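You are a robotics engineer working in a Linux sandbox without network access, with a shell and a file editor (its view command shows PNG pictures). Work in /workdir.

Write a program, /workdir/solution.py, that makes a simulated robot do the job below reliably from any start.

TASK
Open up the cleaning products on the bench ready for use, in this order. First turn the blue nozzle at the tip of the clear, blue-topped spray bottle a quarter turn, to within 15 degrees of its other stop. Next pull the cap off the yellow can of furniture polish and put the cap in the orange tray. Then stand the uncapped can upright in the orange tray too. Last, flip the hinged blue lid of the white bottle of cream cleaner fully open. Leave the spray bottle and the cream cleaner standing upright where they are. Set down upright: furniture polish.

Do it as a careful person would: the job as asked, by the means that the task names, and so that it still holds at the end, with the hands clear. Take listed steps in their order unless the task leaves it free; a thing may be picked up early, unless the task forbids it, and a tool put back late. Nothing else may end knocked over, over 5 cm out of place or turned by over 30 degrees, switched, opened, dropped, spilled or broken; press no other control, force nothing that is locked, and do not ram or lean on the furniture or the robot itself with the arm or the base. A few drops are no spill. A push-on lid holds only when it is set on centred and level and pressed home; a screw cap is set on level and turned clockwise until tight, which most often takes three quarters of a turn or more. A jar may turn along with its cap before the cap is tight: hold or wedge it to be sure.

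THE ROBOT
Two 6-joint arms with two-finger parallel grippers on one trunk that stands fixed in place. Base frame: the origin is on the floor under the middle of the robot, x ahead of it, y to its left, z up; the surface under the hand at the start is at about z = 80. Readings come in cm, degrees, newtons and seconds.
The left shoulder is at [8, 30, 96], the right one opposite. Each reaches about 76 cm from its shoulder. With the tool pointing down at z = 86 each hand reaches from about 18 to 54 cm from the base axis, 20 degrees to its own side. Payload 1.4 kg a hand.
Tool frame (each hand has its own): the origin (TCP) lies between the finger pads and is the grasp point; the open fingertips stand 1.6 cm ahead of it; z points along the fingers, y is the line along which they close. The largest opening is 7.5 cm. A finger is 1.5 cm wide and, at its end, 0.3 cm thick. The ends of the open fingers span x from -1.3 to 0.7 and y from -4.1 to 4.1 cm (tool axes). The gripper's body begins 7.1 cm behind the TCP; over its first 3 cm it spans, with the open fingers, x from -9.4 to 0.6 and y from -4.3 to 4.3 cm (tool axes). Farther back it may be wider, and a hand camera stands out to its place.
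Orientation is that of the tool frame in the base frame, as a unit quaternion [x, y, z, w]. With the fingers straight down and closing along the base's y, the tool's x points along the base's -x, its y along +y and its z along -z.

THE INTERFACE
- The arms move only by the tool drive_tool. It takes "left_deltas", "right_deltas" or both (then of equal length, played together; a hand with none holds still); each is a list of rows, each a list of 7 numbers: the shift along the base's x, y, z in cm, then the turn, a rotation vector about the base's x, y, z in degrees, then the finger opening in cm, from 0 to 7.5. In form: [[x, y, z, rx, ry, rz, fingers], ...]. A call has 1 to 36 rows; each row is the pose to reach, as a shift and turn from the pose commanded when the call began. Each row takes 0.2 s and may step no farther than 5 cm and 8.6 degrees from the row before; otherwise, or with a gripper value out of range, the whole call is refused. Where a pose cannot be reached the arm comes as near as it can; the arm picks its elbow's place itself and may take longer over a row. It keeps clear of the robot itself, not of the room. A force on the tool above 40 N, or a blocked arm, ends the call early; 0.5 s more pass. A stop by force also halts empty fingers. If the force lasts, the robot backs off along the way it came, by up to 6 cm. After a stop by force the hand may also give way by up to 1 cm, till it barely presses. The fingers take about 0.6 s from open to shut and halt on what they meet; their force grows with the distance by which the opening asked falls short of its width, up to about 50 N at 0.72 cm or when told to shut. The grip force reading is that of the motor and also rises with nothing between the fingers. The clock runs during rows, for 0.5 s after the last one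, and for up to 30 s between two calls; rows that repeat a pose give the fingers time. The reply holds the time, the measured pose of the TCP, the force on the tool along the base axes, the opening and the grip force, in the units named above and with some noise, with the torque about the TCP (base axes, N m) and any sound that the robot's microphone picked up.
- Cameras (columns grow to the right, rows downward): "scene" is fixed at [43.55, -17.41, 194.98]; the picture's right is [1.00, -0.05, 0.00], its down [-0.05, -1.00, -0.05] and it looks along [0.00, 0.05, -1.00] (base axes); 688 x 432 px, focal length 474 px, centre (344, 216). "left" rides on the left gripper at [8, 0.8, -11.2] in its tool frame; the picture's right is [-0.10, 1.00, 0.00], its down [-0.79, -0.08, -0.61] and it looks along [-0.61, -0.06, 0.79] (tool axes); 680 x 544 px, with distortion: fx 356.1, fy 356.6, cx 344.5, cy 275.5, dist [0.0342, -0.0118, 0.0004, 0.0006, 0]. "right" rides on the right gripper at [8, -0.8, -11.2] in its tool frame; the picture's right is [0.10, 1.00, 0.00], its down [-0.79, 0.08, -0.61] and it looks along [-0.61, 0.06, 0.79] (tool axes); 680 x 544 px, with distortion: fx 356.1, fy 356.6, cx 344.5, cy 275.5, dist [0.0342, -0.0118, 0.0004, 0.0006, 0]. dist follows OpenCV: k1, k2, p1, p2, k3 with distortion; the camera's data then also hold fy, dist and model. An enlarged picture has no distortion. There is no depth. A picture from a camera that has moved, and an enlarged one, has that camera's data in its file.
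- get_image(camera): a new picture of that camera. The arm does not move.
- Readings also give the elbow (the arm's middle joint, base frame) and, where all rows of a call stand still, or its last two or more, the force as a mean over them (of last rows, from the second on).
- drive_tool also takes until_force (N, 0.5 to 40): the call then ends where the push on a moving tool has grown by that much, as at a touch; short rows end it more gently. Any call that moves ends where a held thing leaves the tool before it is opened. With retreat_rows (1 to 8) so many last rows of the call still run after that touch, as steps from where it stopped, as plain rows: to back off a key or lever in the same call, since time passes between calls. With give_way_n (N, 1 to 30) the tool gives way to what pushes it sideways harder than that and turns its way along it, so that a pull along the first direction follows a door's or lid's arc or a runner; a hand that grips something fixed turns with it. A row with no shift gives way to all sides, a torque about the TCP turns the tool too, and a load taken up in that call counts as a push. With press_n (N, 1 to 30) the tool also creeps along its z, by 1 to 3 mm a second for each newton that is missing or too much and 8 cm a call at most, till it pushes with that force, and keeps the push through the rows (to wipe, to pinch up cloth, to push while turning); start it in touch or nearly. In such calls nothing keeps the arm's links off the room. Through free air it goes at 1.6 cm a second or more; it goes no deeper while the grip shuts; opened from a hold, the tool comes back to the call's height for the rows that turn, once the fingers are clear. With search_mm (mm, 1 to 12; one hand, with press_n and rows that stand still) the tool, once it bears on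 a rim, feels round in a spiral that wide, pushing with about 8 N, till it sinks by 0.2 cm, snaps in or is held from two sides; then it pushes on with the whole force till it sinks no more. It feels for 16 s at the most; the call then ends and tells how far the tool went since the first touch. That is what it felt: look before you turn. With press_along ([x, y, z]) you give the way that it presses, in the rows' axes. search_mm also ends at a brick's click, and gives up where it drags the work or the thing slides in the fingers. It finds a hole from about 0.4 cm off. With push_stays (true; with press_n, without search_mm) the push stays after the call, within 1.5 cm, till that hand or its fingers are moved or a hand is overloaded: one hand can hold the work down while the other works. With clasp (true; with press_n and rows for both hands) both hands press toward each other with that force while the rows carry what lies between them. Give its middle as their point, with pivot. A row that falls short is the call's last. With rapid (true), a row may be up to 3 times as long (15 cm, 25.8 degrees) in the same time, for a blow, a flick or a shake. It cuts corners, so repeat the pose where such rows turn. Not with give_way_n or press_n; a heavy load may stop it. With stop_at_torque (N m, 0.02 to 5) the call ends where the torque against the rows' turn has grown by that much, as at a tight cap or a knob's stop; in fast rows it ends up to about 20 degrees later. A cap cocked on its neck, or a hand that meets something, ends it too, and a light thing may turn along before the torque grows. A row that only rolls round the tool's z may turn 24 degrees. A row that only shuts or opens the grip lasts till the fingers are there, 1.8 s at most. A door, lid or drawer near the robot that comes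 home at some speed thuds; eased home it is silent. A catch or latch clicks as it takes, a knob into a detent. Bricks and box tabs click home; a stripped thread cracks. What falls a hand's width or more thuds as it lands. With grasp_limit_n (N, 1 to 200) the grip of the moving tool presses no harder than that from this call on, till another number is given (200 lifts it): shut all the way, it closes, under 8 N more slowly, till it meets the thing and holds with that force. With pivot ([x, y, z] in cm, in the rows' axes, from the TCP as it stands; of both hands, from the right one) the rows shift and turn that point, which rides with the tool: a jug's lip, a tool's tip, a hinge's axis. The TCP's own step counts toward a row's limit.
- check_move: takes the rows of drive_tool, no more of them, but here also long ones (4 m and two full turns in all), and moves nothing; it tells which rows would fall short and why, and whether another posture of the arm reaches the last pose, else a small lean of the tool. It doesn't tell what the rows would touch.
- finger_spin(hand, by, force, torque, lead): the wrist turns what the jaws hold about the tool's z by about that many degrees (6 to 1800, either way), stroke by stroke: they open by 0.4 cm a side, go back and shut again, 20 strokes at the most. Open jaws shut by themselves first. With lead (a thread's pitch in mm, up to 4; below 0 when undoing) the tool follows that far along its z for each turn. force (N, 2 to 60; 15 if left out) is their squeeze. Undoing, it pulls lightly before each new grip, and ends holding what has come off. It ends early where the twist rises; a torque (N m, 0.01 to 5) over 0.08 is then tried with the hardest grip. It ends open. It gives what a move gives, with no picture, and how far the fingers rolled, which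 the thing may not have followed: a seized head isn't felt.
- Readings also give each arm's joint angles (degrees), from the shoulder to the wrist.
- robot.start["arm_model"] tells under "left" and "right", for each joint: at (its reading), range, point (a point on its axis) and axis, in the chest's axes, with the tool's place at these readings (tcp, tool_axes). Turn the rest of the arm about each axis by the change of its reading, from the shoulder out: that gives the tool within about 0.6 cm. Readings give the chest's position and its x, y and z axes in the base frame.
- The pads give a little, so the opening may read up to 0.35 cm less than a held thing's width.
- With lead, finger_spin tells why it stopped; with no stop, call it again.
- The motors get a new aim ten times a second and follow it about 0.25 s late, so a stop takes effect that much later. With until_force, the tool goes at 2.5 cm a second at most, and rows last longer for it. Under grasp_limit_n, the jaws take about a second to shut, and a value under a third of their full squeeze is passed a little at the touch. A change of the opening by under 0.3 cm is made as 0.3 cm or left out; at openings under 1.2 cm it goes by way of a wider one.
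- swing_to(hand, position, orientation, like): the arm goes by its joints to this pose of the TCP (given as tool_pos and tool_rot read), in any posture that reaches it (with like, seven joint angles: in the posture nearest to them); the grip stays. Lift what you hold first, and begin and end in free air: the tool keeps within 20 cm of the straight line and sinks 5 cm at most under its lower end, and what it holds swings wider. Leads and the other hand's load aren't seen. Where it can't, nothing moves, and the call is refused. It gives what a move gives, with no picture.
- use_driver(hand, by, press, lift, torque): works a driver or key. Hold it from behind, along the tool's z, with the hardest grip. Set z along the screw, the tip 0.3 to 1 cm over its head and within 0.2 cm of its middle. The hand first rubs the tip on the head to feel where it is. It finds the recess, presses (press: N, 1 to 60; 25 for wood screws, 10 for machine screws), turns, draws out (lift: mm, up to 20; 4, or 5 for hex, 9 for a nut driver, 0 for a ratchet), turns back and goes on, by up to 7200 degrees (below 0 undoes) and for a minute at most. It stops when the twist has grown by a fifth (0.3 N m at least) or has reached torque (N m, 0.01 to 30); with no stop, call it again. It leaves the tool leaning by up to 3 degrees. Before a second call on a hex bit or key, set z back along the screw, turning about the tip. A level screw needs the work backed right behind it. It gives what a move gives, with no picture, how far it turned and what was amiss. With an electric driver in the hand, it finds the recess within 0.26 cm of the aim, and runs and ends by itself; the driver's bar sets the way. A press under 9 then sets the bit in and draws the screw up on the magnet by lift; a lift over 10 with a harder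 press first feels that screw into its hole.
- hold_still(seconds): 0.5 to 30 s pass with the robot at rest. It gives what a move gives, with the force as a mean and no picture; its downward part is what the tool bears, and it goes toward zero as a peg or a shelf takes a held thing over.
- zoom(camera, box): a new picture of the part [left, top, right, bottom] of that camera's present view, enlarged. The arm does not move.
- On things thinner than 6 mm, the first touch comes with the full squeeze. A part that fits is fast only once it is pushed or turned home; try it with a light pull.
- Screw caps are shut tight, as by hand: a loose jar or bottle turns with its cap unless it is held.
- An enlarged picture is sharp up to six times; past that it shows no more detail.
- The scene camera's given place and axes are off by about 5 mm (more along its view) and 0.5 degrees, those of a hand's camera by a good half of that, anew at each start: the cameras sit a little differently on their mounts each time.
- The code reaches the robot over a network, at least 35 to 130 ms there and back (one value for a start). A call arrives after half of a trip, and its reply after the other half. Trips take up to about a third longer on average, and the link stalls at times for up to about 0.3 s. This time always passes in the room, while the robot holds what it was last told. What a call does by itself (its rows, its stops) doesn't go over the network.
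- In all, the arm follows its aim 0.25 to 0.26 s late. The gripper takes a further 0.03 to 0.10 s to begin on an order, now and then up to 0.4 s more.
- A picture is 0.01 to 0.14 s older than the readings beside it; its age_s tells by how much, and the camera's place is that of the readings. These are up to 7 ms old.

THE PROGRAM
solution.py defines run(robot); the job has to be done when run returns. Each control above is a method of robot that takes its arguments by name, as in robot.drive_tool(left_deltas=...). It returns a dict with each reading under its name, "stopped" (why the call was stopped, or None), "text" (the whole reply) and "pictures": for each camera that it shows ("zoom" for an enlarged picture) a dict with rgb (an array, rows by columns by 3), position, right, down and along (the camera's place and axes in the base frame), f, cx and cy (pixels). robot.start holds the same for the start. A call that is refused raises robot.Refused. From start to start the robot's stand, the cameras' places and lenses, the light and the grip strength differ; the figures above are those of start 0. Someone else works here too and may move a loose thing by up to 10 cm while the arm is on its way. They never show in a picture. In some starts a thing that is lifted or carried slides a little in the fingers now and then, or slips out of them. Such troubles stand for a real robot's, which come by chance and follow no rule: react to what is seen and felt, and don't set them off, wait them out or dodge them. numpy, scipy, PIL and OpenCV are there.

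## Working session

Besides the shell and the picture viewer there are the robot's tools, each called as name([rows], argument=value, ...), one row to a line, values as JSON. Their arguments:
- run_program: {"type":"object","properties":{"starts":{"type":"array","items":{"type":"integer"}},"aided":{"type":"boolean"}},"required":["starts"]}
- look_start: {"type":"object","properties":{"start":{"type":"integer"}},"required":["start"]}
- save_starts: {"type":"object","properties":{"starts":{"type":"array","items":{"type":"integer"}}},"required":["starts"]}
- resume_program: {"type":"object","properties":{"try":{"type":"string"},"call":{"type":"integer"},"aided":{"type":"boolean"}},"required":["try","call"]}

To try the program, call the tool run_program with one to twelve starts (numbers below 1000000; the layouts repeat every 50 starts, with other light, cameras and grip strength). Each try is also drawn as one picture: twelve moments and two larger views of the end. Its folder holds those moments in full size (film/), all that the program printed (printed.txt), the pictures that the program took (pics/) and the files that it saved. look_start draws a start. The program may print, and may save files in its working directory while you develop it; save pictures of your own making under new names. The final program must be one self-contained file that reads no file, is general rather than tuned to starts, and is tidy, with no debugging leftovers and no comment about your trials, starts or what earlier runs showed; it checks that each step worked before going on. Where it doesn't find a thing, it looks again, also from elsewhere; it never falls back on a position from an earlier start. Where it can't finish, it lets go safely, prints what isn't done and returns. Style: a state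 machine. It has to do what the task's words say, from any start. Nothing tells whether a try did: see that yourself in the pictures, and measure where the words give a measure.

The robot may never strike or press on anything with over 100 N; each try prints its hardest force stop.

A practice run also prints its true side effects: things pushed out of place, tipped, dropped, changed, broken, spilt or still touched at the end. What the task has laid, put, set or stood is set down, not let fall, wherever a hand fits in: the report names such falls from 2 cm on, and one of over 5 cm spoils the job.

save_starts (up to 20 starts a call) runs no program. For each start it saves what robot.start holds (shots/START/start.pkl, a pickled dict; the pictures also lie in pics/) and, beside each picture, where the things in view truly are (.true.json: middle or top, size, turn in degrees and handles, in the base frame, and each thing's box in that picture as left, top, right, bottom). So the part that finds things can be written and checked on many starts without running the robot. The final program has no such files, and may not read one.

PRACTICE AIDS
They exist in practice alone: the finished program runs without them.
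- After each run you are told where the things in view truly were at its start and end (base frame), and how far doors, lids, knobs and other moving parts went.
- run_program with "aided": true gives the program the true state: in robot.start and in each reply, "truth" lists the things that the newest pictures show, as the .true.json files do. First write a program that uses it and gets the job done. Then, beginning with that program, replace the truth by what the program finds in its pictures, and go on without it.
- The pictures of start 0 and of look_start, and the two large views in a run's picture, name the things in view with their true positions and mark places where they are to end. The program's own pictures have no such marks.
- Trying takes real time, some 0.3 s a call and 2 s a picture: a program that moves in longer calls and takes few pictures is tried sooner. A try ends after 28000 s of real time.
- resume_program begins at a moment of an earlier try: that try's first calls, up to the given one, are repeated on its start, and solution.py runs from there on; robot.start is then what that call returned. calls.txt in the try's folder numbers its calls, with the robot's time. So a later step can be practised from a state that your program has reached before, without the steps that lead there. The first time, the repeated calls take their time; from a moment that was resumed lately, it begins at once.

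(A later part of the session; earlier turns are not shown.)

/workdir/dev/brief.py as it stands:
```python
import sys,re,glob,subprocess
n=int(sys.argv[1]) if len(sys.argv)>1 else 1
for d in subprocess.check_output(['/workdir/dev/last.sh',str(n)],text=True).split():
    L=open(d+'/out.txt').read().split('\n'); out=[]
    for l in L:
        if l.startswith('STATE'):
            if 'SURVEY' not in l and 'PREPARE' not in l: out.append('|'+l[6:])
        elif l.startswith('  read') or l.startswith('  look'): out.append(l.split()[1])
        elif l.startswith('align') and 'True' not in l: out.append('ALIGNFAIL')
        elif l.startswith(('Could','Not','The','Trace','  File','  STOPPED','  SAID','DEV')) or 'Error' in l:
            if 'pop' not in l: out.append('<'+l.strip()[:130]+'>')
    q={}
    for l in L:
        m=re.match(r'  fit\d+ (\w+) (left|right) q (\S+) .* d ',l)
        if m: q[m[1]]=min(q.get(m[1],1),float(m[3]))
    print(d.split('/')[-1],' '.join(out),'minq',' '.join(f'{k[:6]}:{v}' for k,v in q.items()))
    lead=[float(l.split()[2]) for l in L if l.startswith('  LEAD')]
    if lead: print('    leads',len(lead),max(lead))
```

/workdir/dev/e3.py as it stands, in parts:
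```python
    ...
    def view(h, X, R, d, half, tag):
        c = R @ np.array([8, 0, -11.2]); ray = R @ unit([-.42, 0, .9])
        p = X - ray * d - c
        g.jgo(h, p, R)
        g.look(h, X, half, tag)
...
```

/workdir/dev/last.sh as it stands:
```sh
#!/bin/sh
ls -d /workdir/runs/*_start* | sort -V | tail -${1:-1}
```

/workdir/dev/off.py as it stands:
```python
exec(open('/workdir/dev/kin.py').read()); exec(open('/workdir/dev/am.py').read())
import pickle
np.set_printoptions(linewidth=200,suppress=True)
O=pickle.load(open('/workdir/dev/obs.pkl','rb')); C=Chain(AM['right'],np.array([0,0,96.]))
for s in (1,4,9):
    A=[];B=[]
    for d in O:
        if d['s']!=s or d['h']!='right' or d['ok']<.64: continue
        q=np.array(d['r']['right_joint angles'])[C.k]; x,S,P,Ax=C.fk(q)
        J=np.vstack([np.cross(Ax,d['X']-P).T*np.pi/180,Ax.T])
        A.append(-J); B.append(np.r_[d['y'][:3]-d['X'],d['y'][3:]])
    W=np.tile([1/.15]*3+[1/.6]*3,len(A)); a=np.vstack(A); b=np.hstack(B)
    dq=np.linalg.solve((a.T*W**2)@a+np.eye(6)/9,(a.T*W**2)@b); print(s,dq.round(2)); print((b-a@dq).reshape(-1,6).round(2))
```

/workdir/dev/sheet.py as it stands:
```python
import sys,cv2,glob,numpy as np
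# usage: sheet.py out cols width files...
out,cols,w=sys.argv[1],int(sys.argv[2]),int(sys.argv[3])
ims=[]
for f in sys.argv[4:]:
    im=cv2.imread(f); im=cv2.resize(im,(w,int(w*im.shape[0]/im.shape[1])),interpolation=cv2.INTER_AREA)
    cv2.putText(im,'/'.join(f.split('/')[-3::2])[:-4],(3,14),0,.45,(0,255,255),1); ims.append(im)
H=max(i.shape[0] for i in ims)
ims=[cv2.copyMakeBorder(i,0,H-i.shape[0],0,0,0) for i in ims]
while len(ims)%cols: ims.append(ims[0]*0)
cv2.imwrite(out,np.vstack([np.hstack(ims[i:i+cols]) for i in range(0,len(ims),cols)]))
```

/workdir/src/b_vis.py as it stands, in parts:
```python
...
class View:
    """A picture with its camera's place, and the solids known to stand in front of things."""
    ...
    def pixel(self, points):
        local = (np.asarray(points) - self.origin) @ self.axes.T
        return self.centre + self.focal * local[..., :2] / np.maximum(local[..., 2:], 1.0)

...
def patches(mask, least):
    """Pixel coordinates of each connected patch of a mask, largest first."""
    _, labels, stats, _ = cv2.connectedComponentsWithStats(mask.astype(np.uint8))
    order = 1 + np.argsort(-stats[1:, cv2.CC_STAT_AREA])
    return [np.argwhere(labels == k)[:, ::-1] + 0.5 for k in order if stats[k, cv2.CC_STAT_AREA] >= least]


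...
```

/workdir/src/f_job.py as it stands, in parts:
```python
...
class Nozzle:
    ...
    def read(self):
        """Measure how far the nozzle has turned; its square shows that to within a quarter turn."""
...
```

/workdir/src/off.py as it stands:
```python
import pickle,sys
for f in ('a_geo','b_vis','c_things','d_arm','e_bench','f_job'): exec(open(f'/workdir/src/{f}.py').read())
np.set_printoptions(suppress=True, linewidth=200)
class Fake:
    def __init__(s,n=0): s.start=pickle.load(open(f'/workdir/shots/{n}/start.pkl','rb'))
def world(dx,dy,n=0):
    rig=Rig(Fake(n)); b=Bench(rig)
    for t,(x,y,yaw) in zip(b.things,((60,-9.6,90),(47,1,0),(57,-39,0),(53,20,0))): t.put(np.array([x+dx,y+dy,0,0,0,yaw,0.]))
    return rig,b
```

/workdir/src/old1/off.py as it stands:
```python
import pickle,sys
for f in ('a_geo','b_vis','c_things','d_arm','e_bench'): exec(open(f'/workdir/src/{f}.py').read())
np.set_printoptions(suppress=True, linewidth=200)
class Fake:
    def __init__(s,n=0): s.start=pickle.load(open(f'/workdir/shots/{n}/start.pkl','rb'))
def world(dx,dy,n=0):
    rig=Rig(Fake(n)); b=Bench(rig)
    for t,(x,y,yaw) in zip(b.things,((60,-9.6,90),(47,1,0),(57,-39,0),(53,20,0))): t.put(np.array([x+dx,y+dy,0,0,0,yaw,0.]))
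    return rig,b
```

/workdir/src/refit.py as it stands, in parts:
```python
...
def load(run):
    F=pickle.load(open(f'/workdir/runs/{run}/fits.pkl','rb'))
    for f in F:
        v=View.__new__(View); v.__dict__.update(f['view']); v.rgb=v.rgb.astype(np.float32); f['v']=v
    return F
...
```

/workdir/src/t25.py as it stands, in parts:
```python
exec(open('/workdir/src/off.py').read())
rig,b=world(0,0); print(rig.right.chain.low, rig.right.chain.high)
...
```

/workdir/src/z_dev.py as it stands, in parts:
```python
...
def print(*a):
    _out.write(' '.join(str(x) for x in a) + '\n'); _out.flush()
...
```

run_program(starts=[1101,1207,1313,1419,1525,1631,1737,1843,1949,2054,2160,2266], aided=true)

```text
start 1101: the program ran to its end; ended at 252 s after 229 calls; force stops 0; side effects: none; picture: runs/044_start1101/film.png
truly, at the start (base frame, cm): blue nozzle middle [65.0, -9.6, 106.4], turned to 0.0 degrees (shut 0.0, open 90.0); furniture polish can middle [52.0, 1.0, 89.7], turned -90.0 degrees; tray top [58.0, 20.0, 80.4], turned 0.0 degrees; cream cleaner flip lid middle [62.0, -39.0, 101.0], turned to -0.0 degrees (shut 0.0, open 150.0); plastic tray middle [58.0, 20.0, 82.6], turned 0.0 degrees; cream cleaner middle [62.0, -39.0, 90.3], turned -90.0 degrees; checked cloth middle [63.4, 21.0, 80.7], its own corners [[69.6, 27.7, 80.9], [69.2, 28.0, 81.0], [69.4, 26.2, 81.3], [68.9, 26.1, 81.3]], 26% lying open; blue-topped spray bottle middle [65.0, -15.0, 90.7], turned -90.0 degrees; lid middle [52.0, 1.0, 99.0], turned -90.0 degrees; spray head middle [65.0, -14.8, 94.1], turned -90.0 degrees; blue trigger middle [65.0, -9.5, 102.8], turned to -0.0 degrees (shut 0.0, open 30.0); top drawer middle [69.0, 37.0, 68.6], slid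 to 0.0 (shut 0.0, open 47.5); second drawer middle [69.0, 37.0, 56.4], slid to 0.0 (shut 0.0, open 47.5)
truly, at the end (base frame, cm): blue nozzle middle [65.7, -9.4, 106.4], turned to 86.4 degrees (shut 0.0, open 90.0); furniture polish can middle [51.4, 16.4, 90.1], turned -75.0 degrees; tray top [58.0, 20.0, 80.4], turned 0.0 degrees; cream cleaner flip lid middle [65.8, -39.0, 101.4], turned to 150.0 degrees (shut 0.0, open 150.0); cream cleaner middle [61.8, -39.0, 90.3], turned -90.0 degrees; lid middle [52.7, 23.0, 83.0], turned -57.0 degrees; spray head middle [65.2, -14.5, 94.1], turned -96.0 degrees
truly, parts that move: blue nozzle turns from 0 (shut) to 90 (open) degrees: 0 at the start, 0 to 86.4 on the way, 86.4 at the end; cream cleaner flip lid turns from 0 (shut) to 150 (open) degrees: -0 at the start, -0 to 150 on the way, 150 at the end; blue trigger turns from 0 (shut) to 30 (open) degrees: -0 at the start, -0 to -0 on the way, -0 at the end; top drawer slides from 0 (shut) to 475 (open) mm: 0 at the start, 0 to 0 on the way, 0 at the end; second drawer slides from 0 (shut) to 475 (open) mm: 0 at the start, 0 to 0 on the way, 0 at the end; kitchen cleaner trigger turns from 0 (shut) to 20 (open) degrees: -0 at the start, -0 to -0 on the way, -0 at the end

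start 1207: the program ran to its end; ended at 270 s after 280 calls; force stops 0; side effects: none; picture: runs/044_start1207/film.png
truly, at the start (base frame, cm): blue nozzle middle [55.0, -4.6, 106.4], turned to 0.0 degrees (shut 0.0, open 90.0); furniture polish can middle [42.0, 6.0, 89.7], turned -90.0 degrees; tray top [48.0, 25.0, 80.4], turned 0.0 degrees; cream cleaner flip lid middle [52.0, -34.0, 101.0], turned to -0.0 degrees (shut 0.0, open 150.0); plastic tray middle [48.0, 25.0, 82.6], turned 0.0 degrees; cream cleaner middle [52.0, -34.0, 90.3], turned -90.0 degrees; checked cloth middle [53.4, 26.0, 80.7], its own corners [[59.6, 32.7, 80.9], [59.2, 33.0, 81.0], [59.4, 31.2, 81.3], [58.9, 31.1, 81.3]], 26% lying open; blue-topped spray bottle middle [55.0, -10.0, 90.7], turned -90.0 degrees; lid middle [42.0, 6.0, 99.0], turned -90.0 degrees; spray head middle [55.0, -9.8, 94.1], turned -90.0 degrees; blue trigger middle [55.0, -4.5, 102.8], turned to -0.0 degrees (shut 0.0, open 30.0); sponge middle [79.0, -26.0, 81.6]; nail brush middle [80.0, -39.0, 81.7], turned -20.0 degrees; measuring jug middle [82.5, 20.0, 87.2], turned 110.0 degrees
truly, at the end (base frame, cm): blue nozzle middle [55.2, -4.5, 106.4], turned to 85.9 degrees (shut 0.0, open 90.0); furniture polish can middle [42.4, 20.0, 90.1], turned -91.0 degrees; tray top [48.0, 25.0, 80.4], turned 0.0 degrees; cream cleaner flip lid middle [55.6, -34.0, 101.4], turned to 150.0 degrees (shut 0.0, open 150.0); cream cleaner middle [51.7, -34.0, 90.3], turned -90.0 degrees; lid middle [42.9, 26.8, 83.0], turned -75.0 degrees; spray head middle [55.0, -9.6, 94.1], turned -92.0 degrees; plastic tray middle [48.0, 25.0, 82.6], turned 0.0 degrees; checked cloth middle [53.4,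 26.0, 80.7], its own corners [[59.6, 32.7, 80.9], [59.2, 33.0, 81.0], [59.4, 31.2, 81.3], [58.9, 31.1, 81.3]], 26% lying open; blue-topped spray bottle middle [55.0, -9.9, 90.7], turned -92.0 degrees; blue trigger middle [55.2, -4.4, 102.8], turned to -0.0 degrees (shut 0.0, open 30.0)
truly, parts that move: blue nozzle turns from 0 (shut) to 90 (open) degrees: 0 at the start, 0 to 86 on the way, 85.9 at the end; cream cleaner flip lid turns from 0 (shut) to 150 (open) degrees: -0 at the start, -0 to 150 on the way, 150 at the end; blue trigger turns from 0 (shut) to 30 (open) degrees: -0 at the start, -0 to -0 on the way, -0 at the end; kitchen cleaner trigger turns from 0 (shut) to 20 (open) degrees: -0 at the start, -0 to -0 on the way, -0 at the end

start 1313: the program ran to its end; ended at 297 s after 276 calls; force stops 0; side effects: none; picture: runs/044_start1313/film.png
truly, at the start (base frame, cm): blue nozzle middle [65.0, -4.6, 106.4], turned to 0.0 degrees (shut 0.0, open 90.0); furniture polish can middle [52.0, 6.0, 89.7], turned -90.0 degrees; tray top [58.0, 25.0, 80.4], turned 0.0 degrees; cream cleaner flip lid middle [62.0, -34.0, 101.0], turned to -0.0 degrees (shut 0.0, open 150.0); plastic tray middle [58.0, 25.0, 82.6], turned 0.0 degrees; cream cleaner middle [62.0, -34.0, 90.3], turned -90.0 degrees; checked cloth middle [63.4, 26.0, 80.7], its own corners [[69.6, 32.7, 80.9], [69.2, 33.0, 81.0], [69.4, 31.2, 81.3], [68.9, 31.1, 81.3]], 26% lying open; lid middle [52.0, 6.0, 99.0], turned -90.0 degrees; blue-topped spray bottle middle [65.0, -10.0, 90.7], turned -90.0 degrees; spray head middle [65.0, -9.8, 94.1], turned -90.0 degrees; top drawer middle [69.0, 42.0, 68.6], slid to 0.0 (shut 0.0, open 47.5); blue trigger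 middle [65.0, -4.5, 102.8], turned to -0.0 degrees (shut 0.0, open 30.0)
truly, at the end (base frame, cm): blue nozzle middle [64.9, -4.5, 106.4], turned to 85.9 degrees (shut 0.0, open 90.0); furniture polish can middle [52.9, 19.8, 90.1], turned -89.0 degrees; tray top [58.3, 25.0, 80.4], turned 0.0 degrees; cream cleaner flip lid middle [65.2, -34.0, 101.4], turned to 150.0 degrees (shut 0.0, open 150.0); cream cleaner middle [61.3, -34.0, 90.3], turned -90.0 degrees; lid middle [51.9, 26.5, 83.0], turned -61.0 degrees
truly, parts that move: blue nozzle turns from 0 (shut) to 90 (open) degrees: 0 at the start, 0 to 85.9 on the way, 85.9 at the end; cream cleaner flip lid turns from 0 (shut) to 150 (open) degrees: -0 at the start, -0 to 150 on the way, 150 at the end; top drawer slides from 0 (shut) to 475 (open) mm: 0 at the start, 0 to 0 on the way, 0 at the end; blue trigger turns from 0 (shut) to 30 (open) degrees: -0 at the start, -0 to -0 on the way, -0 at the end; second drawer slides from 0 (shut) to 475 (open) mm: 0 at the start, 0 to 0 on the way, 0 at the end; kitchen cleaner trigger turns from 0 (shut) to 20 (open) degrees: -0 at the start, -0 to -0 on the way, -0 at the end

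start 1419: the program ran to its end; ended at 264 s after 261 calls; force stops 0; side effects: none; picture: runs/044_start1419/film.png
truly, at the start (base frame, cm): blue nozzle middle [55.0, 0.4, 106.4], turned to 0.0 degrees (shut 0.0, open 90.0); furniture polish can middle [42.0, 11.0, 89.7], turned -90.0 degrees; tray top [48.0, 30.0, 80.4], turned 0.0 degrees; cream cleaner flip lid middle [52.0, -29.0, 101.0], turned to -0.0 degrees (shut 0.0, open 150.0); plastic tray middle [48.0, 30.0, 82.6], turned 0.0 degrees; checked cloth middle [53.4, 31.0, 80.7], its own corners [[59.6, 37.7, 80.9], [59.2, 38.0, 81.0], [59.4, 36.2, 81.3], [58.9, 36.1, 81.3]], 26% lying open; cream cleaner middle [52.0, -29.0, 90.3], turned -90.0 degrees; lid middle [42.0, 11.0, 99.0], turned -90.0 degrees; blue-topped spray bottle middle [55.0, -5.0, 90.7], turned -90.0 degrees; blue trigger middle [55.0, 0.5, 102.8], turned to -0.0 degrees (shut 0.0, open 30.0); spray head middle [55.0, -4.8, 94.1], turned -90.0 degrees; second drawer middle [59.0, 47.0, 56.4], slid to 0.0 (shut 0.0, open 47.5); measuring jug middle [82.5, 25.0, 87.2], turned 110.0 degrees
truly, at the end (base frame, cm): blue nozzle middle [55.8, 0.8, 106.4], turned to 84.9 degrees (shut 0.0, open 90.0); furniture polish can middle [42.3, 26.2, 90.1], turned -90.0 degrees; tray top [48.0, 30.0, 80.4], turned 0.0 degrees; cream cleaner flip lid middle [54.9, -29.0, 101.4], turned to 150.0 degrees (shut 0.0, open 150.0); cream cleaner middle [51.0, -29.0, 90.3], turned -90.0 degrees; lid middle [42.8, 32.9, 83.0], turned -60.0 degrees; plastic tray middle [48.0, 30.0, 82.6], turned 0.0 degrees; checked cloth middle [53.4, 31.0, 80.7], its own corners [[59.6, 37.7, 80.9], [59.2, 38.0, 81.0], [59.4, 36.2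, 81.3], [58.9, 36.1, 81.3]], 26% lying open
truly, parts that move: blue nozzle turns from 0 (shut) to 90 (open) degrees: 0 at the start, 0 to 84.9 on the way, 84.9 at the end; cream cleaner flip lid turns from 0 (shut) to 150 (open) degrees: -0 at the start, -0 to 150 on the way, 150 at the end; blue trigger turns from 0 (shut) to 30 (open) degrees: -0 at the start, -0 to -0 on the way, -0 at the end; second drawer slides from 0 (shut) to 475 (open) mm: 0 at the start, 0 to 0 on the way, 0 at the end; kitchen cleaner trigger turns from 0 (shut) to 20 (open) degrees: -0 at the start, -0 to -0 on the way, -0 at the end

start 1525: the program ran to its end; ended at 253 s after 237 calls; force stops 0; side effects: none; picture: runs/044_start1525/film.png
truly, at the start (base frame, cm): blue nozzle middle [60.0, -9.6, 106.4], turned to 0.0 degrees (shut 0.0, open 90.0); furniture polish can middle [47.0, 1.0, 89.7], turned -90.0 degrees; tray top [53.0, 20.0, 80.4], turned 0.0 degrees; cream cleaner flip lid middle [57.0, -39.0, 101.0], turned to -0.0 degrees (shut 0.0, open 150.0); plastic tray middle [53.0, 20.0, 82.6], turned 0.0 degrees; cream cleaner middle [57.0, -39.0, 90.3], turned -90.0 degrees; checked cloth middle [58.4, 21.0, 80.7], its own corners [[64.6, 27.7, 80.9], [64.2, 28.0, 81.0], [64.4, 26.2, 81.3], [63.9, 26.1, 81.3]], 26% lying open; blue-topped spray bottle middle [60.0, -15.0, 90.7], turned -90.0 degrees; spray head middle [60.0, -14.8, 94.1], turned -90.0 degrees; lid middle [47.0, 1.0, 99.0], turned -90.0 degrees; blue trigger middle [60.0, -9.5, 102.8], turned to -0.0 degrees (shut 0.0, open 30.0); second drawer middle [64.0, 37.0, 56.4], slid to 0.0 (shut 0.0, open 47.5); sponge middle [84.0, -31.0, 81.6]
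truly, at the end (base frame, cm): blue nozzle middle [59.9, -9.5, 106.4], turned to 87.6 degrees (shut 0.0, open 90.0); furniture polish can middle [46.6, 16.2, 90.1], turned -89.0 degrees; tray top [53.0, 20.0, 80.4], turned 0.0 degrees; cream cleaner flip lid middle [60.2, -39.0, 101.4], turned to 150.0 degrees (shut 0.0, open 150.0); cream cleaner middle [56.2, -39.0, 90.3], turned -90.0 degrees; lid middle [48.1, 23.3, 83.0], turned -76.0 degrees; spray head middle [60.0, -14.6, 94.1], turned -89.0 degrees
truly, parts that move: blue nozzle turns from 0 (shut) to 90 (open) degrees: 0 at the start, 0 to 87.6 on the way, 87.6 at the end; cream cleaner flip lid turns from 0 (shut) to 150 (open) degrees: -0 at the start, -0 to 150 on the way, 150 at the end; blue trigger turns from 0 (shut) to 30 (open) degrees: -0 at the start, -0 to -0 on the way, -0 at the end; second drawer slides from 0 (shut) to 475 (open) mm: 0 at the start, 0 to 0 on the way, 0 at the end; kitchen cleaner trigger turns from 0 (shut) to 20 (open) degrees: -0 at the start, -0 to -0 on the way, -0 at the end

start 1631: the program ran to its end; ended at 295 s after 274 calls; force stops 0; side effects: none; picture: runs/044_start1631/film.png
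truly, at the start (base frame, cm): blue nozzle middle [65.0, 0.4, 106.4], turned to 0.0 degrees (shut 0.0, open 90.0); furniture polish can middle [52.0, 11.0, 89.7], turned -90.0 degrees; tray top [58.0, 30.0, 80.4], turned 0.0 degrees; cream cleaner flip lid middle [62.0, -29.0, 101.0], turned to -0.0 degrees (shut 0.0, open 150.0); plastic tray middle [58.0, 30.0, 82.6], turned 0.0 degrees; cream cleaner middle [62.0, -29.0, 90.3], turned -90.0 degrees; lid middle [52.0, 11.0, 99.0], turned -90.0 degrees; checked cloth middle [63.4, 31.0, 80.7], its own corners [[69.6, 37.7, 80.9], [69.2, 38.0, 81.0], [69.4, 36.2, 81.3], [68.9, 36.1, 81.3]], 26% lying open; blue-topped spray bottle middle [65.0, -5.0, 90.7], turned -90.0 degrees; top drawer middle [69.0, 47.0, 68.6], slid to 0.0 (shut 0.0, open 47.5); spray head middle [65.0, -4.8, 94.1], turned -90.0 degrees; blue trigger middle [65.0, 0.5, 102.8], turned to -0.0 degrees (shut 0.0, open 30.0)
truly, at the end (base frame, cm): blue nozzle middle [63.7, 0.8, 106.4], turned to 90.0 degrees (shut 0.0, open 90.0); furniture polish can middle [51.0, 26.1, 90.1], turned -74.0 degrees; tray top [58.0, 30.0, 80.4], turned 0.0 degrees; cream cleaner flip lid middle [65.8, -29.0, 101.4], turned to 150.0 degrees (shut 0.0, open 150.0); lid middle [53.2, 32.6, 83.0], turned -90.0 degrees; cream cleaner middle [61.9, -29.0, 90.3], turned -90.0 degrees; plastic tray middle [58.0, 30.0, 82.6], turned 0.0 degrees
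truly, parts that move: blue nozzle turns from 0 (shut) to 90 (open) degrees: 0 at the start, 0 to 90 on the way, 90 at the end; cream cleaner flip lid turns from 0 (shut) to 150 (open) degrees: -0 at the start, -0 to 150 on the way, 150 at the end; top drawer slides from 0 (shut) to 475 (open) mm: 0 at the start, 0 to 0 on the way, 0 at the end; blue trigger turns from 0 (shut) to 30 (open) degrees: -0 at the start, -0 to -0 on the way, -0 at the end; second drawer slides from 0 (shut) to 475 (open) mm: 0 at the start, 0 to 0 on the way, 0 at the end; kitchen cleaner trigger turns from 0 (shut) to 20 (open) degrees: -0 at the start, -0 to -0 on the way, -0 at the end

start 1737: the program ran to its end; ended at 308 s after 304 calls; force stops 0; side effects: none; picture: runs/044_start1737/film.png
truly, at the start (base frame, cm): blue nozzle middle [55.0, -4.6, 106.4], turned to 0.0 degrees (shut 0.0, open 90.0); furniture polish can middle [42.0, 6.0, 89.7], turned -90.0 degrees; tray top [48.0, 25.0, 80.4], turned 0.0 degrees; cream cleaner flip lid middle [52.0, -34.0, 101.0], turned to -0.0 degrees (shut 0.0, open 150.0); plastic tray middle [48.0, 25.0, 82.6], turned 0.0 degrees; cream cleaner middle [52.0, -34.0, 90.3], turned -90.0 degrees; checked cloth middle [53.4, 26.0, 80.7], its own corners [[59.6, 32.7, 80.9], [59.2, 33.0, 81.0], [59.4, 31.2, 81.3], [58.9, 31.1, 81.3]], 26% lying open; blue-topped spray bottle middle [55.0, -10.0, 90.7], turned -90.0 degrees; lid middle [42.0, 6.0, 99.0], turned -90.0 degrees; spray head middle [55.0, -9.8, 94.1], turned -90.0 degrees; blue trigger middle [55.0, -4.5, 102.8], turned to -0.0 degrees (shut 0.0, open 30.0); sponge middle [79.0, -26.0, 81.6]; nail brush middle [80.0, -39.0, 81.7], turned -20.0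 degrees; measuring jug middle [82.5, 20.0, 87.2], turned 110.0 degrees
truly, at the end (base frame, cm): blue nozzle middle [55.2, -4.4, 106.4], turned to 87.2 degrees (shut 0.0, open 90.0); furniture polish can middle [43.4, 20.3, 90.1], turned -89.0 degrees; tray top [48.0, 25.0, 80.4], turned 0.0 degrees; cream cleaner flip lid middle [55.7, -34.0, 101.4], turned to 149.4 degrees (shut 0.0, open 150.0); cream cleaner middle [51.8, -34.0, 90.3], turned -90.0 degrees; lid middle [43.0, 26.6, 83.0], turned -75.0 degrees; plastic tray middle [48.0, 25.0, 82.6], turned 0.0 degrees; spray head middle [55.1, -9.5, 94.1], turned -92.0 degrees; checked cloth middle [53.4, 26.0, 80.7], its own corners [[59.6, 32.7, 80.9], [59.2, 33.0, 81.0], [59.4, 31.2, 81.3], [58.9, 31.1, 81.3]], 26% lying open; blue-topped spray bottle middle [55.0, -9.7, 90.7], turned -92.0 degrees
truly, parts that move: blue nozzle turns from 0 (shut) to 90 (open) degrees: 0 at the start, 0 to 87.2 on the way, 87.2 at the end; cream cleaner flip lid turns from 0 (shut) to 150 (open) degrees: -0 at the start, -0 to 149.4 on the way, 149.4 at the end; blue trigger turns from 0 (shut) to 30 (open) degrees: -0 at the start, -0 to -0 on the way, -0 at the end

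start 1843: the program ran to its end; ended at 299 s after 293 calls; force stops 0; side effects: none; picture: runs/044_start1843/film.png
truly, at the start (base frame, cm): blue nozzle middle [60.0, -4.6, 106.4], turned to 0.0 degrees (shut 0.0, open 90.0); furniture polish can middle [47.0, 6.0, 89.7], turned -90.0 degrees; tray top [53.0, 25.0, 80.4], turned 0.0 degrees; cream cleaner flip lid middle [57.0, -34.0, 101.0], turned to -0.0 degrees (shut 0.0, open 150.0); plastic tray middle [53.0, 25.0, 82.6], turned 0.0 degrees; cream cleaner middle [57.0, -34.0, 90.3], turned -90.0 degrees; checked cloth middle [58.4, 26.0, 80.7], its own corners [[64.6, 32.7, 80.9], [64.2, 33.0, 81.0], [64.4, 31.2, 81.3], [63.9, 31.1, 81.3]], 26% lying open; lid middle [47.0, 6.0, 99.0], turned -90.0 degrees; blue-topped spray bottle middle [60.0, -10.0, 90.7], turned -90.0 degrees; spray head middle [60.0, -9.8, 94.1], turned -90.0 degrees; blue trigger middle [60.0, -4.5, 102.8], turned to -0.0 degrees (shut 0.0, open 30.0); second drawer middle [64.0, 42.0, 56.4], slid to 0.0 (shut 0.0, open 47.5)
truly, at the end (base frame, cm): blue nozzle middle [59.6, -4.4, 106.4], turned to 90.0 degrees (shut 0.0, open 90.0); furniture polish can middle [47.5, 21.2, 90.1], turned -75.0 degrees; tray top [53.0, 25.0, 80.4], turned 0.0 degrees; cream cleaner flip lid middle [60.0, -34.0, 101.4], turned to 150.0 degrees (shut 0.0, open 150.0); cream cleaner middle [56.0, -34.0, 90.3], turned -90.0 degrees; lid middle [48.6, 28.9, 83.0], turned -104.0 degrees; plastic tray middle [53.0, 25.0, 82.6], turned 0.0 degrees; spray head middle [59.8, -9.5, 94.1], turned -88.0 degrees
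truly, parts that move: blue nozzle turns from 0 (shut) to 90 (open) degrees: 0 at the start, 0 to 90 on the way, 90 at the end; cream cleaner flip lid turns from 0 (shut) to 150 (open) degrees: -0 at the start, -0 to 150 on the way, 150 at the end; blue trigger turns from 0 (shut) to 30 (open) degrees: -0 at the start, -0 to -0 on the way, -0 at the end; second drawer slides from 0 (shut) to 475 (open) mm: 0 at the start, 0 to 0 on the way, 0 at the end; third drawer slides from 0 (shut) to 475 (open) mm: 0 at the start, 0 to 0 on the way, 0 at the end; kitchen cleaner trigger turns from 0 (shut) to 20 (open) degrees: -0 at the start, -0 to -0 on the way, -0 at the end

start 1949: the program ran to its end; ended at 300 s after 279 calls; force stops 0; side effects: none; picture: runs/044_start1949/film.png
truly, at the start (base frame, cm): blue nozzle middle [55.0, 0.4, 106.4], turned to 0.0 degrees (shut 0.0, open 90.0); furniture polish can middle [42.0, 11.0, 89.7], turned -90.0 degrees; tray top [48.0, 30.0, 80.4], turned 0.0 degrees; cream cleaner flip lid middle [52.0, -29.0, 101.0], turned to -0.0 degrees (shut 0.0, open 150.0); plastic tray middle [48.0, 30.0, 82.6], turned 0.0 degrees; checked cloth middle [53.4, 31.0, 80.7], its own corners [[59.6, 37.7, 80.9], [59.2, 38.0, 81.0], [59.4, 36.2, 81.3], [58.9, 36.1, 81.3]], 26% lying open; cream cleaner middle [52.0, -29.0, 90.3], turned -90.0 degrees; lid middle [42.0, 11.0, 99.0], turned -90.0 degrees; blue-topped spray bottle middle [55.0, -5.0, 90.7], turned -90.0 degrees; blue trigger middle [55.0, 0.5, 102.8], turned to -0.0 degrees (shut 0.0, open 30.0); spray head middle [55.0, -4.8, 94.1], turned -90.0 degrees; measuring jug middle [82.5, 25.0, 87.2], turned 110.0 degrees
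truly, at the end (base frame, cm): blue nozzle middle [54.7, 0.5, 106.4], turned to 84.3 degrees (shut 0.0, open 90.0); furniture polish can middle [41.4, 25.9, 90.1], turned -75.0 degrees; tray top [48.0, 30.0, 80.4], turned 0.0 degrees; cream cleaner flip lid middle [55.8, -29.0, 101.4], turned to 150.0 degrees (shut 0.0, open 150.0); cream cleaner middle [51.8, -29.0, 90.3], turned -90.0 degrees; lid middle [42.7, 32.7, 83.0], turned -46.0 degrees; plastic tray middle [48.0, 30.0, 82.6], turned 0.0 degrees; checked cloth middle [53.4, 31.0, 80.7], its own corners [[59.6, 37.7, 80.9], [59.2, 38.0, 81.0], [59.4, 36.2, 81.3], [58.9, 36.1, 81.3]], 26% lying open
truly, parts that move: blue nozzle turns from 0 (shut) to 90 (open) degrees: 0 at the start, 0 to 84.3 on the way, 84.3 at the end; cream cleaner flip lid turns from 0 (shut) to 150 (open) degrees: -0 at the start, -0 to 150 on the way, 150 at the end; blue trigger turns from 0 (shut) to 30 (open) degrees: -0 at the start, -0 to -0 on the way, -0 at the end; kitchen cleaner trigger turns from 0 (shut) to 20 (open) degrees: -0 at the start, -0 to -0 on the way, -0 at the end

start 2054: the program ran to its end; ended at 246 s after 227 calls; force stops 0; side effects: none; picture: runs/044_start2054/film.png
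truly, at the start (base frame, cm): blue nozzle middle [60.0, -4.6, 106.4], turned to 0.0 degrees (shut 0.0, open 90.0); furniture polish can middle [47.0, 6.0, 89.7], turned -90.0 degrees; tray top [53.0, 25.0, 80.4], turned 0.0 degrees; cream cleaner flip lid middle [57.0, -34.0, 101.0], turned to -0.0 degrees (shut 0.0, open 150.0); plastic tray middle [53.0, 25.0, 82.6], turned 0.0 degrees; cream cleaner middle [57.0, -34.0, 90.3], turned -90.0 degrees; checked cloth middle [58.4, 26.0, 80.7], its own corners [[64.6, 32.7, 80.9], [64.2, 33.0, 81.0], [64.4, 31.2, 81.3], [63.9, 31.1, 81.3]], 26% lying open; lid middle [47.0, 6.0, 99.0], turned -90.0 degrees; blue-topped spray bottle middle [60.0, -10.0, 90.7], turned -90.0 degrees; spray head middle [60.0, -9.8, 94.1], turned -90.0 degrees; top drawer middle [64.0, 42.0, 68.6], slid to 0.0 (shut 0.0, open 47.5); blue trigger middle [60.0, -4.5, 102.8], turned to -0.0 degrees (shut 0.0, open 30.0); second drawer middle [64.0, 42.0, 56.4], slid to 0.0 (shut 0.0, open 47.5); sponge middle [84.0, -26.0, 81.6]
truly, at the end (base frame, cm): blue nozzle middle [60.7, -4.3, 106.4], turned to 82.5 degrees (shut 0.0, open 90.0); furniture polish can middle [46.4, 21.1, 90.1], turned -75.0 degrees; tray top [53.0, 25.0, 80.4], turned 0.0 degrees; cream cleaner flip lid middle [60.2, -34.0, 101.4], turned to 150.0 degrees (shut 0.0, open 150.0); cream cleaner middle [56.2, -34.0, 90.3], turned -90.0 degrees; lid middle [47.6, 27.7, 83.0], turned -46.0 degrees; plastic tray middle [53.0, 25.0, 82.6], turned 0.0 degrees; spray head middle [60.1, -9.4, 94.1], turned -97.0 degrees
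truly, parts that move: blue nozzle turns from 0 (shut) to 90 (open) degrees: 0 at the start, 0 to 82.5 on the way, 82.5 at the end; cream cleaner flip lid turns from 0 (shut) to 150 (open) degrees: -0 at the start, -0 to 150 on the way, 150 at the end; top drawer slides from 0 (shut) to 475 (open) mm: 0 at the start, 0 to 0 on the way, 0 at the end; blue trigger turns from 0 (shut) to 30 (open) degrees: -0 at the start, -0 to -0 on the way, -0 at the end; second drawer slides from 0 (shut) to 475 (open) mm: 0 at the start, 0 to 0 on the way, 0 at the end

start 2160: the program ran to its end; ended at 263 s after 255 calls; force stops 0; side effects: none; picture: runs/044_start2160/film.png
truly, at the start (base frame, cm): blue nozzle middle [60.0, -9.6, 106.4], turned to 0.0 degrees (shut 0.0, open 90.0); furniture polish can middle [47.0, 1.0, 89.7], turned -90.0 degrees; tray top [53.0, 20.0, 80.4], turned 0.0 degrees; cream cleaner flip lid middle [57.0, -39.0, 101.0], turned to -0.0 degrees (shut 0.0, open 150.0); plastic tray middle [53.0, 20.0, 82.6], turned 0.0 degrees; cream cleaner middle [57.0, -39.0, 90.3], turned -90.0 degrees; checked cloth middle [58.4, 21.0, 80.7], its own corners [[64.6, 27.7, 80.9], [64.2, 28.0, 81.0], [64.4, 26.2, 81.3], [63.9, 26.1, 81.3]], 26% lying open; blue-topped spray bottle middle [60.0, -15.0, 90.7], turned -90.0 degrees; spray head middle [60.0, -14.8, 94.1], turned -90.0 degrees; lid middle [47.0, 1.0, 99.0], turned -90.0 degrees; blue trigger middle [60.0, -9.5, 102.8], turned to -0.0 degrees (shut 0.0, open 30.0); top drawer middle [64.0, 37.0, 68.6], slid to 0.0 (shut 0.0, open 47.5); second drawer middle [64.0, 37.0, 56.4], slid to 0.0 (shut 0.0, open 47.5); sponge middle [84.0, -31.0, 81.6]
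truly, at the end (base frame, cm): blue nozzle middle [60.4, -9.4, 106.4], turned to 84.9 degrees (shut 0.0, open 90.0); furniture polish can middle [48.0, 15.9, 90.1], turned -88.0 degrees; tray top [53.0, 20.0, 80.4], turned 0.0 degrees; cream cleaner flip lid middle [60.8, -39.0, 101.4], turned to 150.0 degrees (shut 0.0, open 150.0); cream cleaner middle [56.8, -39.0, 90.3], turned -90.0 degrees; lid middle [46.3, 21.9, 83.0], turned -45.0 degrees; spray head middle [60.1, -14.5, 94.1], turned -94.0 degrees; blue trigger middle [60.4, -9.3, 102.8], turned to -0.0 degrees (shut 0.0, open 30.0); blue-topped spray bottle middle [60.0, -14.7, 90.7], turned -94.0 degrees
truly, parts that move: blue nozzle turns from 0 (shut) to 90 (open) degrees: 0 at the start, 0 to 84.9 on the way, 84.9 at the end; cream cleaner flip lid turns from 0 (shut) to 150 (open) degrees: -0 at the start, -0 to 150 on the way, 150 at the end; blue trigger turns from 0 (shut) to 30 (open) degrees: -0 at the start, -0 to -0 on the way, -0 at the end; top drawer slides from 0 (shut) to 475 (open) mm: 0 at the start, 0 to 0 on the way, 0 at the end; second drawer slides from 0 (shut) to 475 (open) mm: 0 at the start, 0 to 0 on the way, 0 at the end; kitchen cleaner trigger turns from 0 (shut) to 20 (open) degrees: -0 at the start, -0 to -0 on the way, -0 at the end

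start 2266: the program ran to its end; ended at 266 s after 250 calls; force stops 0; side effects: none; picture: runs/044_start2266/film.png
truly, at the start (base frame, cm): blue nozzle middle [65.0, -9.6, 106.4], turned to 0.0 degrees (shut 0.0, open 90.0); furniture polish can middle [52.0, 1.0, 89.7], turned -90.0 degrees; tray top [58.0, 20.0, 80.4], turned 0.0 degrees; cream cleaner flip lid middle [62.0, -39.0, 101.0], turned to -0.0 degrees (shut 0.0, open 150.0); plastic tray middle [58.0, 20.0, 82.6], turned 0.0 degrees; cream cleaner middle [62.0, -39.0, 90.3], turned -90.0 degrees; checked cloth middle [63.4, 21.0, 80.7], its own corners [[69.6, 27.7, 80.9], [69.2, 28.0, 81.0], [69.4, 26.2, 81.3], [68.9, 26.1, 81.3]], 26% lying open; blue-topped spray bottle middle [65.0, -15.0, 90.7], turned -90.0 degrees; lid middle [52.0, 1.0, 99.0], turned -90.0 degrees; spray head middle [65.0, -14.8, 94.1], turned -90.0 degrees; blue trigger middle [65.0, -9.5, 102.8], turned to -0.0 degrees (shut 0.0, open 30.0); top drawer middle [69.0, 37.0, 68.6], slid to 0.0 (shut 0.0, open 47.5); second drawer middle [69.0, 37.0, 56.4], slid to 0.0 (shut 0.0, open 47.5)
truly, at the end (base frame, cm): blue nozzle middle [64.8, -9.5, 106.4], turned to 81.4 degrees (shut 0.0, open 90.0); furniture polish can middle [50.9, 14.8, 90.1], turned -89.0 degrees; tray top [58.0, 20.0, 80.4], turned 0.0 degrees; cream cleaner flip lid middle [65.5, -39.0, 101.4], turned to 150.0 degrees (shut 0.0, open 150.0); cream cleaner middle [61.6, -39.0, 90.3], turned -90.0 degrees; spray head middle [65.0, -14.6, 94.1], turned -88.0 degrees; lid middle [52.5, 21.5, 83.0], turned -77.0 degrees
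truly, parts that move: blue nozzle turns from 0 (shut) to 90 (open) degrees: 0 at the start, 0 to 81.4 on the way, 81.4 at the end; cream cleaner flip lid turns from 0 (shut) to 150 (open) degrees: -0 at the start, -0 to 150 on the way, 150 at the end; blue trigger turns from 0 (shut) to 30 (open) degrees: -0 at the start, -0 to -0 on the way, -0 at the end; top drawer slides from 0 (shut) to 475 (open) mm: 0 at the start, 0 to 0 on the way, 0 at the end; second drawer slides from 0 (shut) to 475 (open) mm: 0 at the start, 0 to 0 on the way, 0 at the end
```

```bash
cd /workdir; python3 dev/brief.py 12; for d in $(dev/last.sh 12); do grep PULL $d/out.txt | tail -1 | awk '{printf "%s/%s ", $2, $(NF-1)}'; done
```

```text
044_start1101 |NOZZLE 0.9(0.0) 44.5(43.7) 87.5(86.4) |UNCAP |STOW_CAP |STOW_CAN |LID 87.6 149.9 minq SPRAY:0.86 CAPPED:0.74 CAP:0.85 OPEN_C:0.58 FLIP_T:0.76
044_start1207 |NOZZLE -0.0(0.0) 40.0(39.9) 80.7(79.2) 86.3(85.9) |UNCAP |STOW_CAP |STOW_CAN |LID 81.6 150.0 minq SPRAY:0.83 CAPPED:0.68 CAP:0.91 OPEN_C:0.59 FLIP_T:0.76
044_start1313 |NOZZLE 0.2(0.0) 36.0(36.0) 72.8(72.4) 86.9(85.9) |UNCAP |STOW_CAP |STOW_CAN |LID <SAID ['heard: click']> 3.5 <Could not flip the cream cleaner's lid open: the lid stands at 3 degrees.> |RECOVER |LID 81.0 150.0 minq SPRAY:0.81 CAPPED:0.73 CAP:0.83 OPEN_C:0.56 FLIP_T:0.71
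    leads 2 2.95
044_start1419 |NOZZLE -0.4(0.0) 35.9(36.2) 82.6(80.0) 86.0(84.9) |UNCAP |STOW_CAP |STOW_CAN |LID 83.6 150.2 minq SPRAY:0.65 CAPPED:0.64 CAP:0.87 OPEN_C:0.58 FLIP_T:0.76
044_start1525 ALIGNFAIL |NOZZLE -0.1(0.0) 36.2(36.1) 87.5(87.6) |UNCAP |STOW_CAP |STOW_CAN |LID 102.2 150.0 minq SPRAY:0.92 CAPPED:0.71 CAP:0.86 OPEN_C:0.63 FLIP_T:0.74
    leads 1 2.93
044_start1631 |NOZZLE 0.4(0.0) 24.1(24.2) 71.3(71.0) 79.1(79.5) 89.8(90.0) |UNCAP |STOW_CAP |STOW_CAN |LID 69.8 150.1 minq SPRAY:0.82 CAPPED:0.72 CAP:0.85 OPEN_C:0.56 FLIP_T:0.74
    leads 4 3.25
044_start1737 |NOZZLE 0.4(0.0) 41.0(40.7) 80.0(79.0) 87.7(87.2) |UNCAP |STOW_CAP |STOW_CAN |LID 84.2 149.3 minq SPRAY:0.84 CAPPED:0.66 CAP:0.84 OPEN_C:0.61 FLIP_T:0.74
044_start1843 |NOZZLE 0.2(0.0) 32.1(32.0) 79.8(79.5) 78.4(78.3) 90.1(90.0) |UNCAP |STOW_CAP |STOW_CAN |LID 93.7 150.0 minq SPRAY:0.86 CAPPED:0.74 CAP:0.86 OPEN_C:0.57 FLIP_T:0.74
044_start1949 |NOZZLE -0.2(0.0) 44.0(44.1) 84.4(84.3) |UNCAP |STOW_CAP |STOW_CAN |LID 86.0 150.2 minq SPRAY:0.91 CAPPED:0.69 CAP:0.8 OPEN_C:0.61 FLIP_T:0.77
044_start2054 |NOZZLE 0.1(0.0) 32.1(31.9) 84.5(82.5) |UNCAP |STOW_CAP |STOW_CAN |LID 106.6 150.3 minq SPRAY:0.93 CAPPED:0.74 CAP:0.92 OPEN_C:0.61 FLIP_T:0.67
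044_start2160 |NOZZLE -0.3(0.0) 35.2(35.8) 73.0(71.8) 85.1(84.9) |UNCAP |STOW_CAP |STOW_CAN |LID 81.5 150.0 minq SPRAY:0.82 CAPPED:0.7 CAP:0.81 OPEN_C:0.56 FLIP_T:0.69
044_start2266 |NOZZLE 0.4(0.0) 27.5(27.9) 53.9(54.2) 83.4(81.4) |UNCAP |STOW_CAP |STOW_CAN |LID 85.2 149.9 minq SPRAY:0.86 CAPPED:0.75 CAP:0.93 OPEN_C:0.6 FLIP_T:0.75
5/5.58 6/5.49 7/5.6 6/5.53 5/5.6 7/5.51 6/5.5 7/5.58 8/5.59 6/5.51 6/5.59 6/5.51 
```

```bash
cd /workdir; grep align runs/044_start1525/out.txt; grep -h align runs/04[14]*/out.txt | awk '{print $3,$4,$5,$6}' | tr -d '[]' | awk '{for(i=1;i<=3;i++){s[i]+=$i;q[i]+=$i*$i}; n++} END{for(i=1;i<=3;i++) printf "%.2f±%.2f ", s[i]/n, sqrt(q[i]/n-(s[i]/n)^2); print n}'; ls runs/044_start1525/pics | head -14; grep -n 'SPRAY .* q 0.[67]' runs/044_start1419/out.txt | cut -c1-160;  grep -n 'SPRAY .* q 0.[67]' runs/041_start677/out.txt | cut -c1-160; grep -l "left the tool\|slipped\|slid down" runs/03[5-9]*/out.txt runs/040*/out.txt
```

```text
align False [0. 0. 0.]
align True [ 0.18 -0.06 -0.33]
0.01±0.20 -0.07±0.16 0.06±0.31 48
000_left.json
000_left.png
000_right.json
000_right.png
000_scene.json
000_scene.png
002_scene.json
002_scene.png
004_scene.json
004_scene.png
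005_zoom.json
005_zoom.png
007_scene.json
007_scene.png
53:  fit22 SPRAY right q 0.65 [ 55.71   0.66 106.4    0.11   0.61  83.82  82.64] d [-0.1  -0.11  0.01  0.11  0.61 -0.09 -0.  ]
23:  fit12 SPRAY right q 0.72 [ 65.52   1.   107.11  -1.37  -0.69  91.9   -0.65] d [ 1.38  0.06  0.69 -1.37 -0.69  1.32 -0.  ]
runs/037_start531/out.txt
runs/039_start1000/out.txt
runs/039_start2031/out.txt
runs/039_start5003/out.txt
runs/039_start6009/out.txt
runs/040_start3001/out.txt
runs/040_start4029/out.txt
runs/040_start5003/out.txt
runs/040_start7000/out.txt
runs/040_start8004/out.txt
```

```bash
cd /workdir; python3 dev/sheet.py pics/s.png 3 520 runs/044_start1525/pics/005_zoom.png runs/044_start1419/fit22.jpg runs/041_start677/fit12.jpg
```

```text
(no output)
```

View /workdir/pics/s.png

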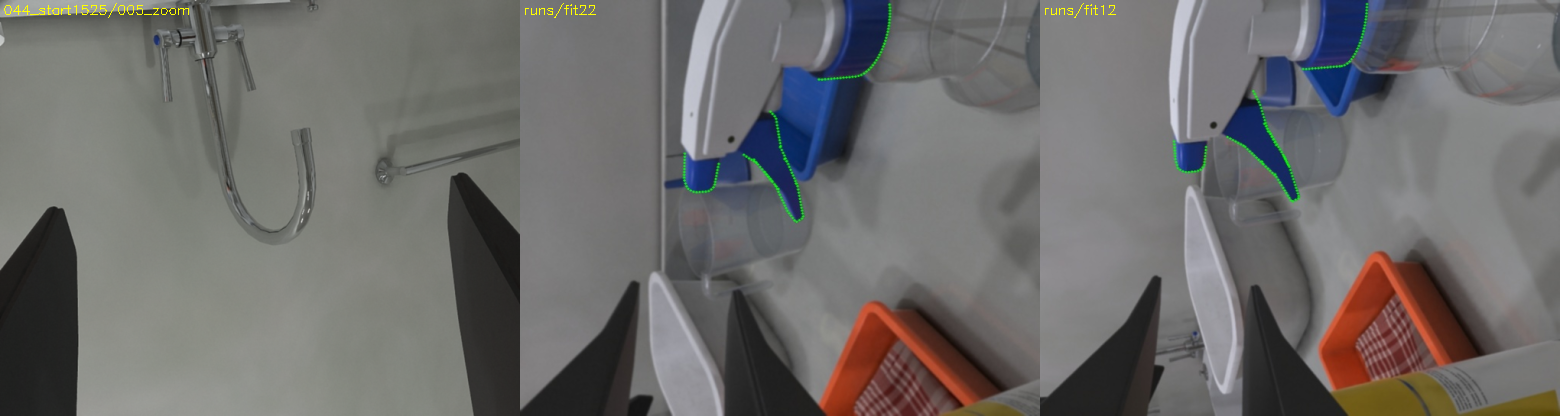

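```bash
cd /workdir/src; cat > t26.py <<'EOF'
exec(open('/workdir/src/off.py').read())
import json,glob
from PIL import Image
def test(run,show=False):
    out=[]
    for side,n in (('left','005'),('right','010')):
        p=f'{run}/pics/{n}_zoom'
        try: pic=json.load(open(p+'.json'))
        except Exception: continue
        pic['rgb']=np.array(Image.open(p+'.png').convert('RGB')); view=View(pic)
        s=1 if side=='left' else -1
        C=np.array([[-.1*s,1,0],[-.79,-.08*s,-.61],[-.61,-.06*s,.79]]); u,_,vt=np.linalg.svd(C); C=u@vt
        axes=view.axes.T@C; position=view.origin-axes@[8,.8*s,-11.2]
        tips = np.array([[0.55, -3.92, 1.55], [0.55, 3.92, 1.55]]) @ axes.T + position
        brightness, seen = view.rgb.max(2), []
        for column, row in view.pixel(tips).astype(int):
            corner = np.maximum([column - 70, row - 70], 0)
            window = brightness[corner[1]:corner[1] + 170, corner[0]:corner[0] + 140]
            dark = patches(window < (np.median(window[:20]) + np.percentile(window, 8)) / 2, 100)
            seen.append(corner + dark[0][dark[0][:, 1] <= dark[0][:, 1].min() + 6].mean(0))
        fit = least_squares(lambda shift: (view.pixel(tips - shift @ view.axes) - seen).ravel(), np.zeros(3))
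        out.append(f'{fit.x.round(2)} r{np.abs(fit.fun).max():.1f}')
        if show: print(view.pixel(tips).round(),np.round(seen))
    return out
print(test('/workdir/runs/044_start1525',True))
for r in sorted(glob.glob('/workdir/runs/044*')): print(r[-4:],*test(r),[l[6:].strip() for l in open(r+'/out.txt') if l.startswith('align')][0])
EOF
python3 t26.py
```

```text
[[ 90. 283.]
 [588. 240.]] [[ 72. 275.]
 [603. 230.]]
[[ 90. 240.]
 [588. 283.]] [[ 87. 246.]
 [576. 287.]]
['[0.03 0.01 0.92] r1.0', '[ 0.11 -0.05 -0.26] r0.9']
1101 [ 0.34 -0.05 -0.05] r0.6 [-0.02 -0.29 -0.  ] r0.9 True [ 0.41 -0.04 -0.1 ]
1207 [0.26 0.02 0.45] r0.1 [ 0.02 -0.05 -0.26] r0.8 True [0.29 0.07 0.46]
1313 [-0.07 -0.26 -0.15] r0.7 [ 0.    0.01 -0.28] r0.4 True [-0.14 -0.28 -0.18]
1419 [-0.   -0.15 -0.02] r0.5 [ 0.19 -0.24  0.42] r0.2 True [ 0.05 -0.14 -0.08]
1525 [0.03 0.01 0.92] r1.0 [ 0.11 -0.05 -0.26] r0.9 False [0. 0. 0.]
1631 [-0.06 -0.29  0.11] r0.4 [-0.08 -0.36 -0.36] r1.4 True [-0.05 -0.23  0.1 ]
1737 [-0.   -0.18 -0.2 ] r1.3 [-0.18  0.11  0.18] r1.2 True [ 0.02 -0.14 -0.26]
1843 [-0.37 -0.19  0.2 ] r0.1 [ 0.01 -0.01  0.27] r0.2 True [-0.5  -0.12  0.37]
1949 [ 0.39  0.06 -0.56] r0.1 [-0.12  0.05  0.01] r0.8 True [ 0.41  0.13 -0.63]
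2054 [-0.01  0.05 -0.25] r0.3 [ 0.08  0.01 -0.07] r1.1 True [ 0.03  0.1  -0.34]
2160 [-0.08 -0.02  0.09] r0.1 [ 0.1 -0.1  0.7] r0.1 True [-0.12  0.04  0.07]
2266 [-0.04 -0.05 -0.16] r2.6 [ 0.22 -0.45  0.24] r1.2 True [ 0.04 -0.01 -0.13]
```

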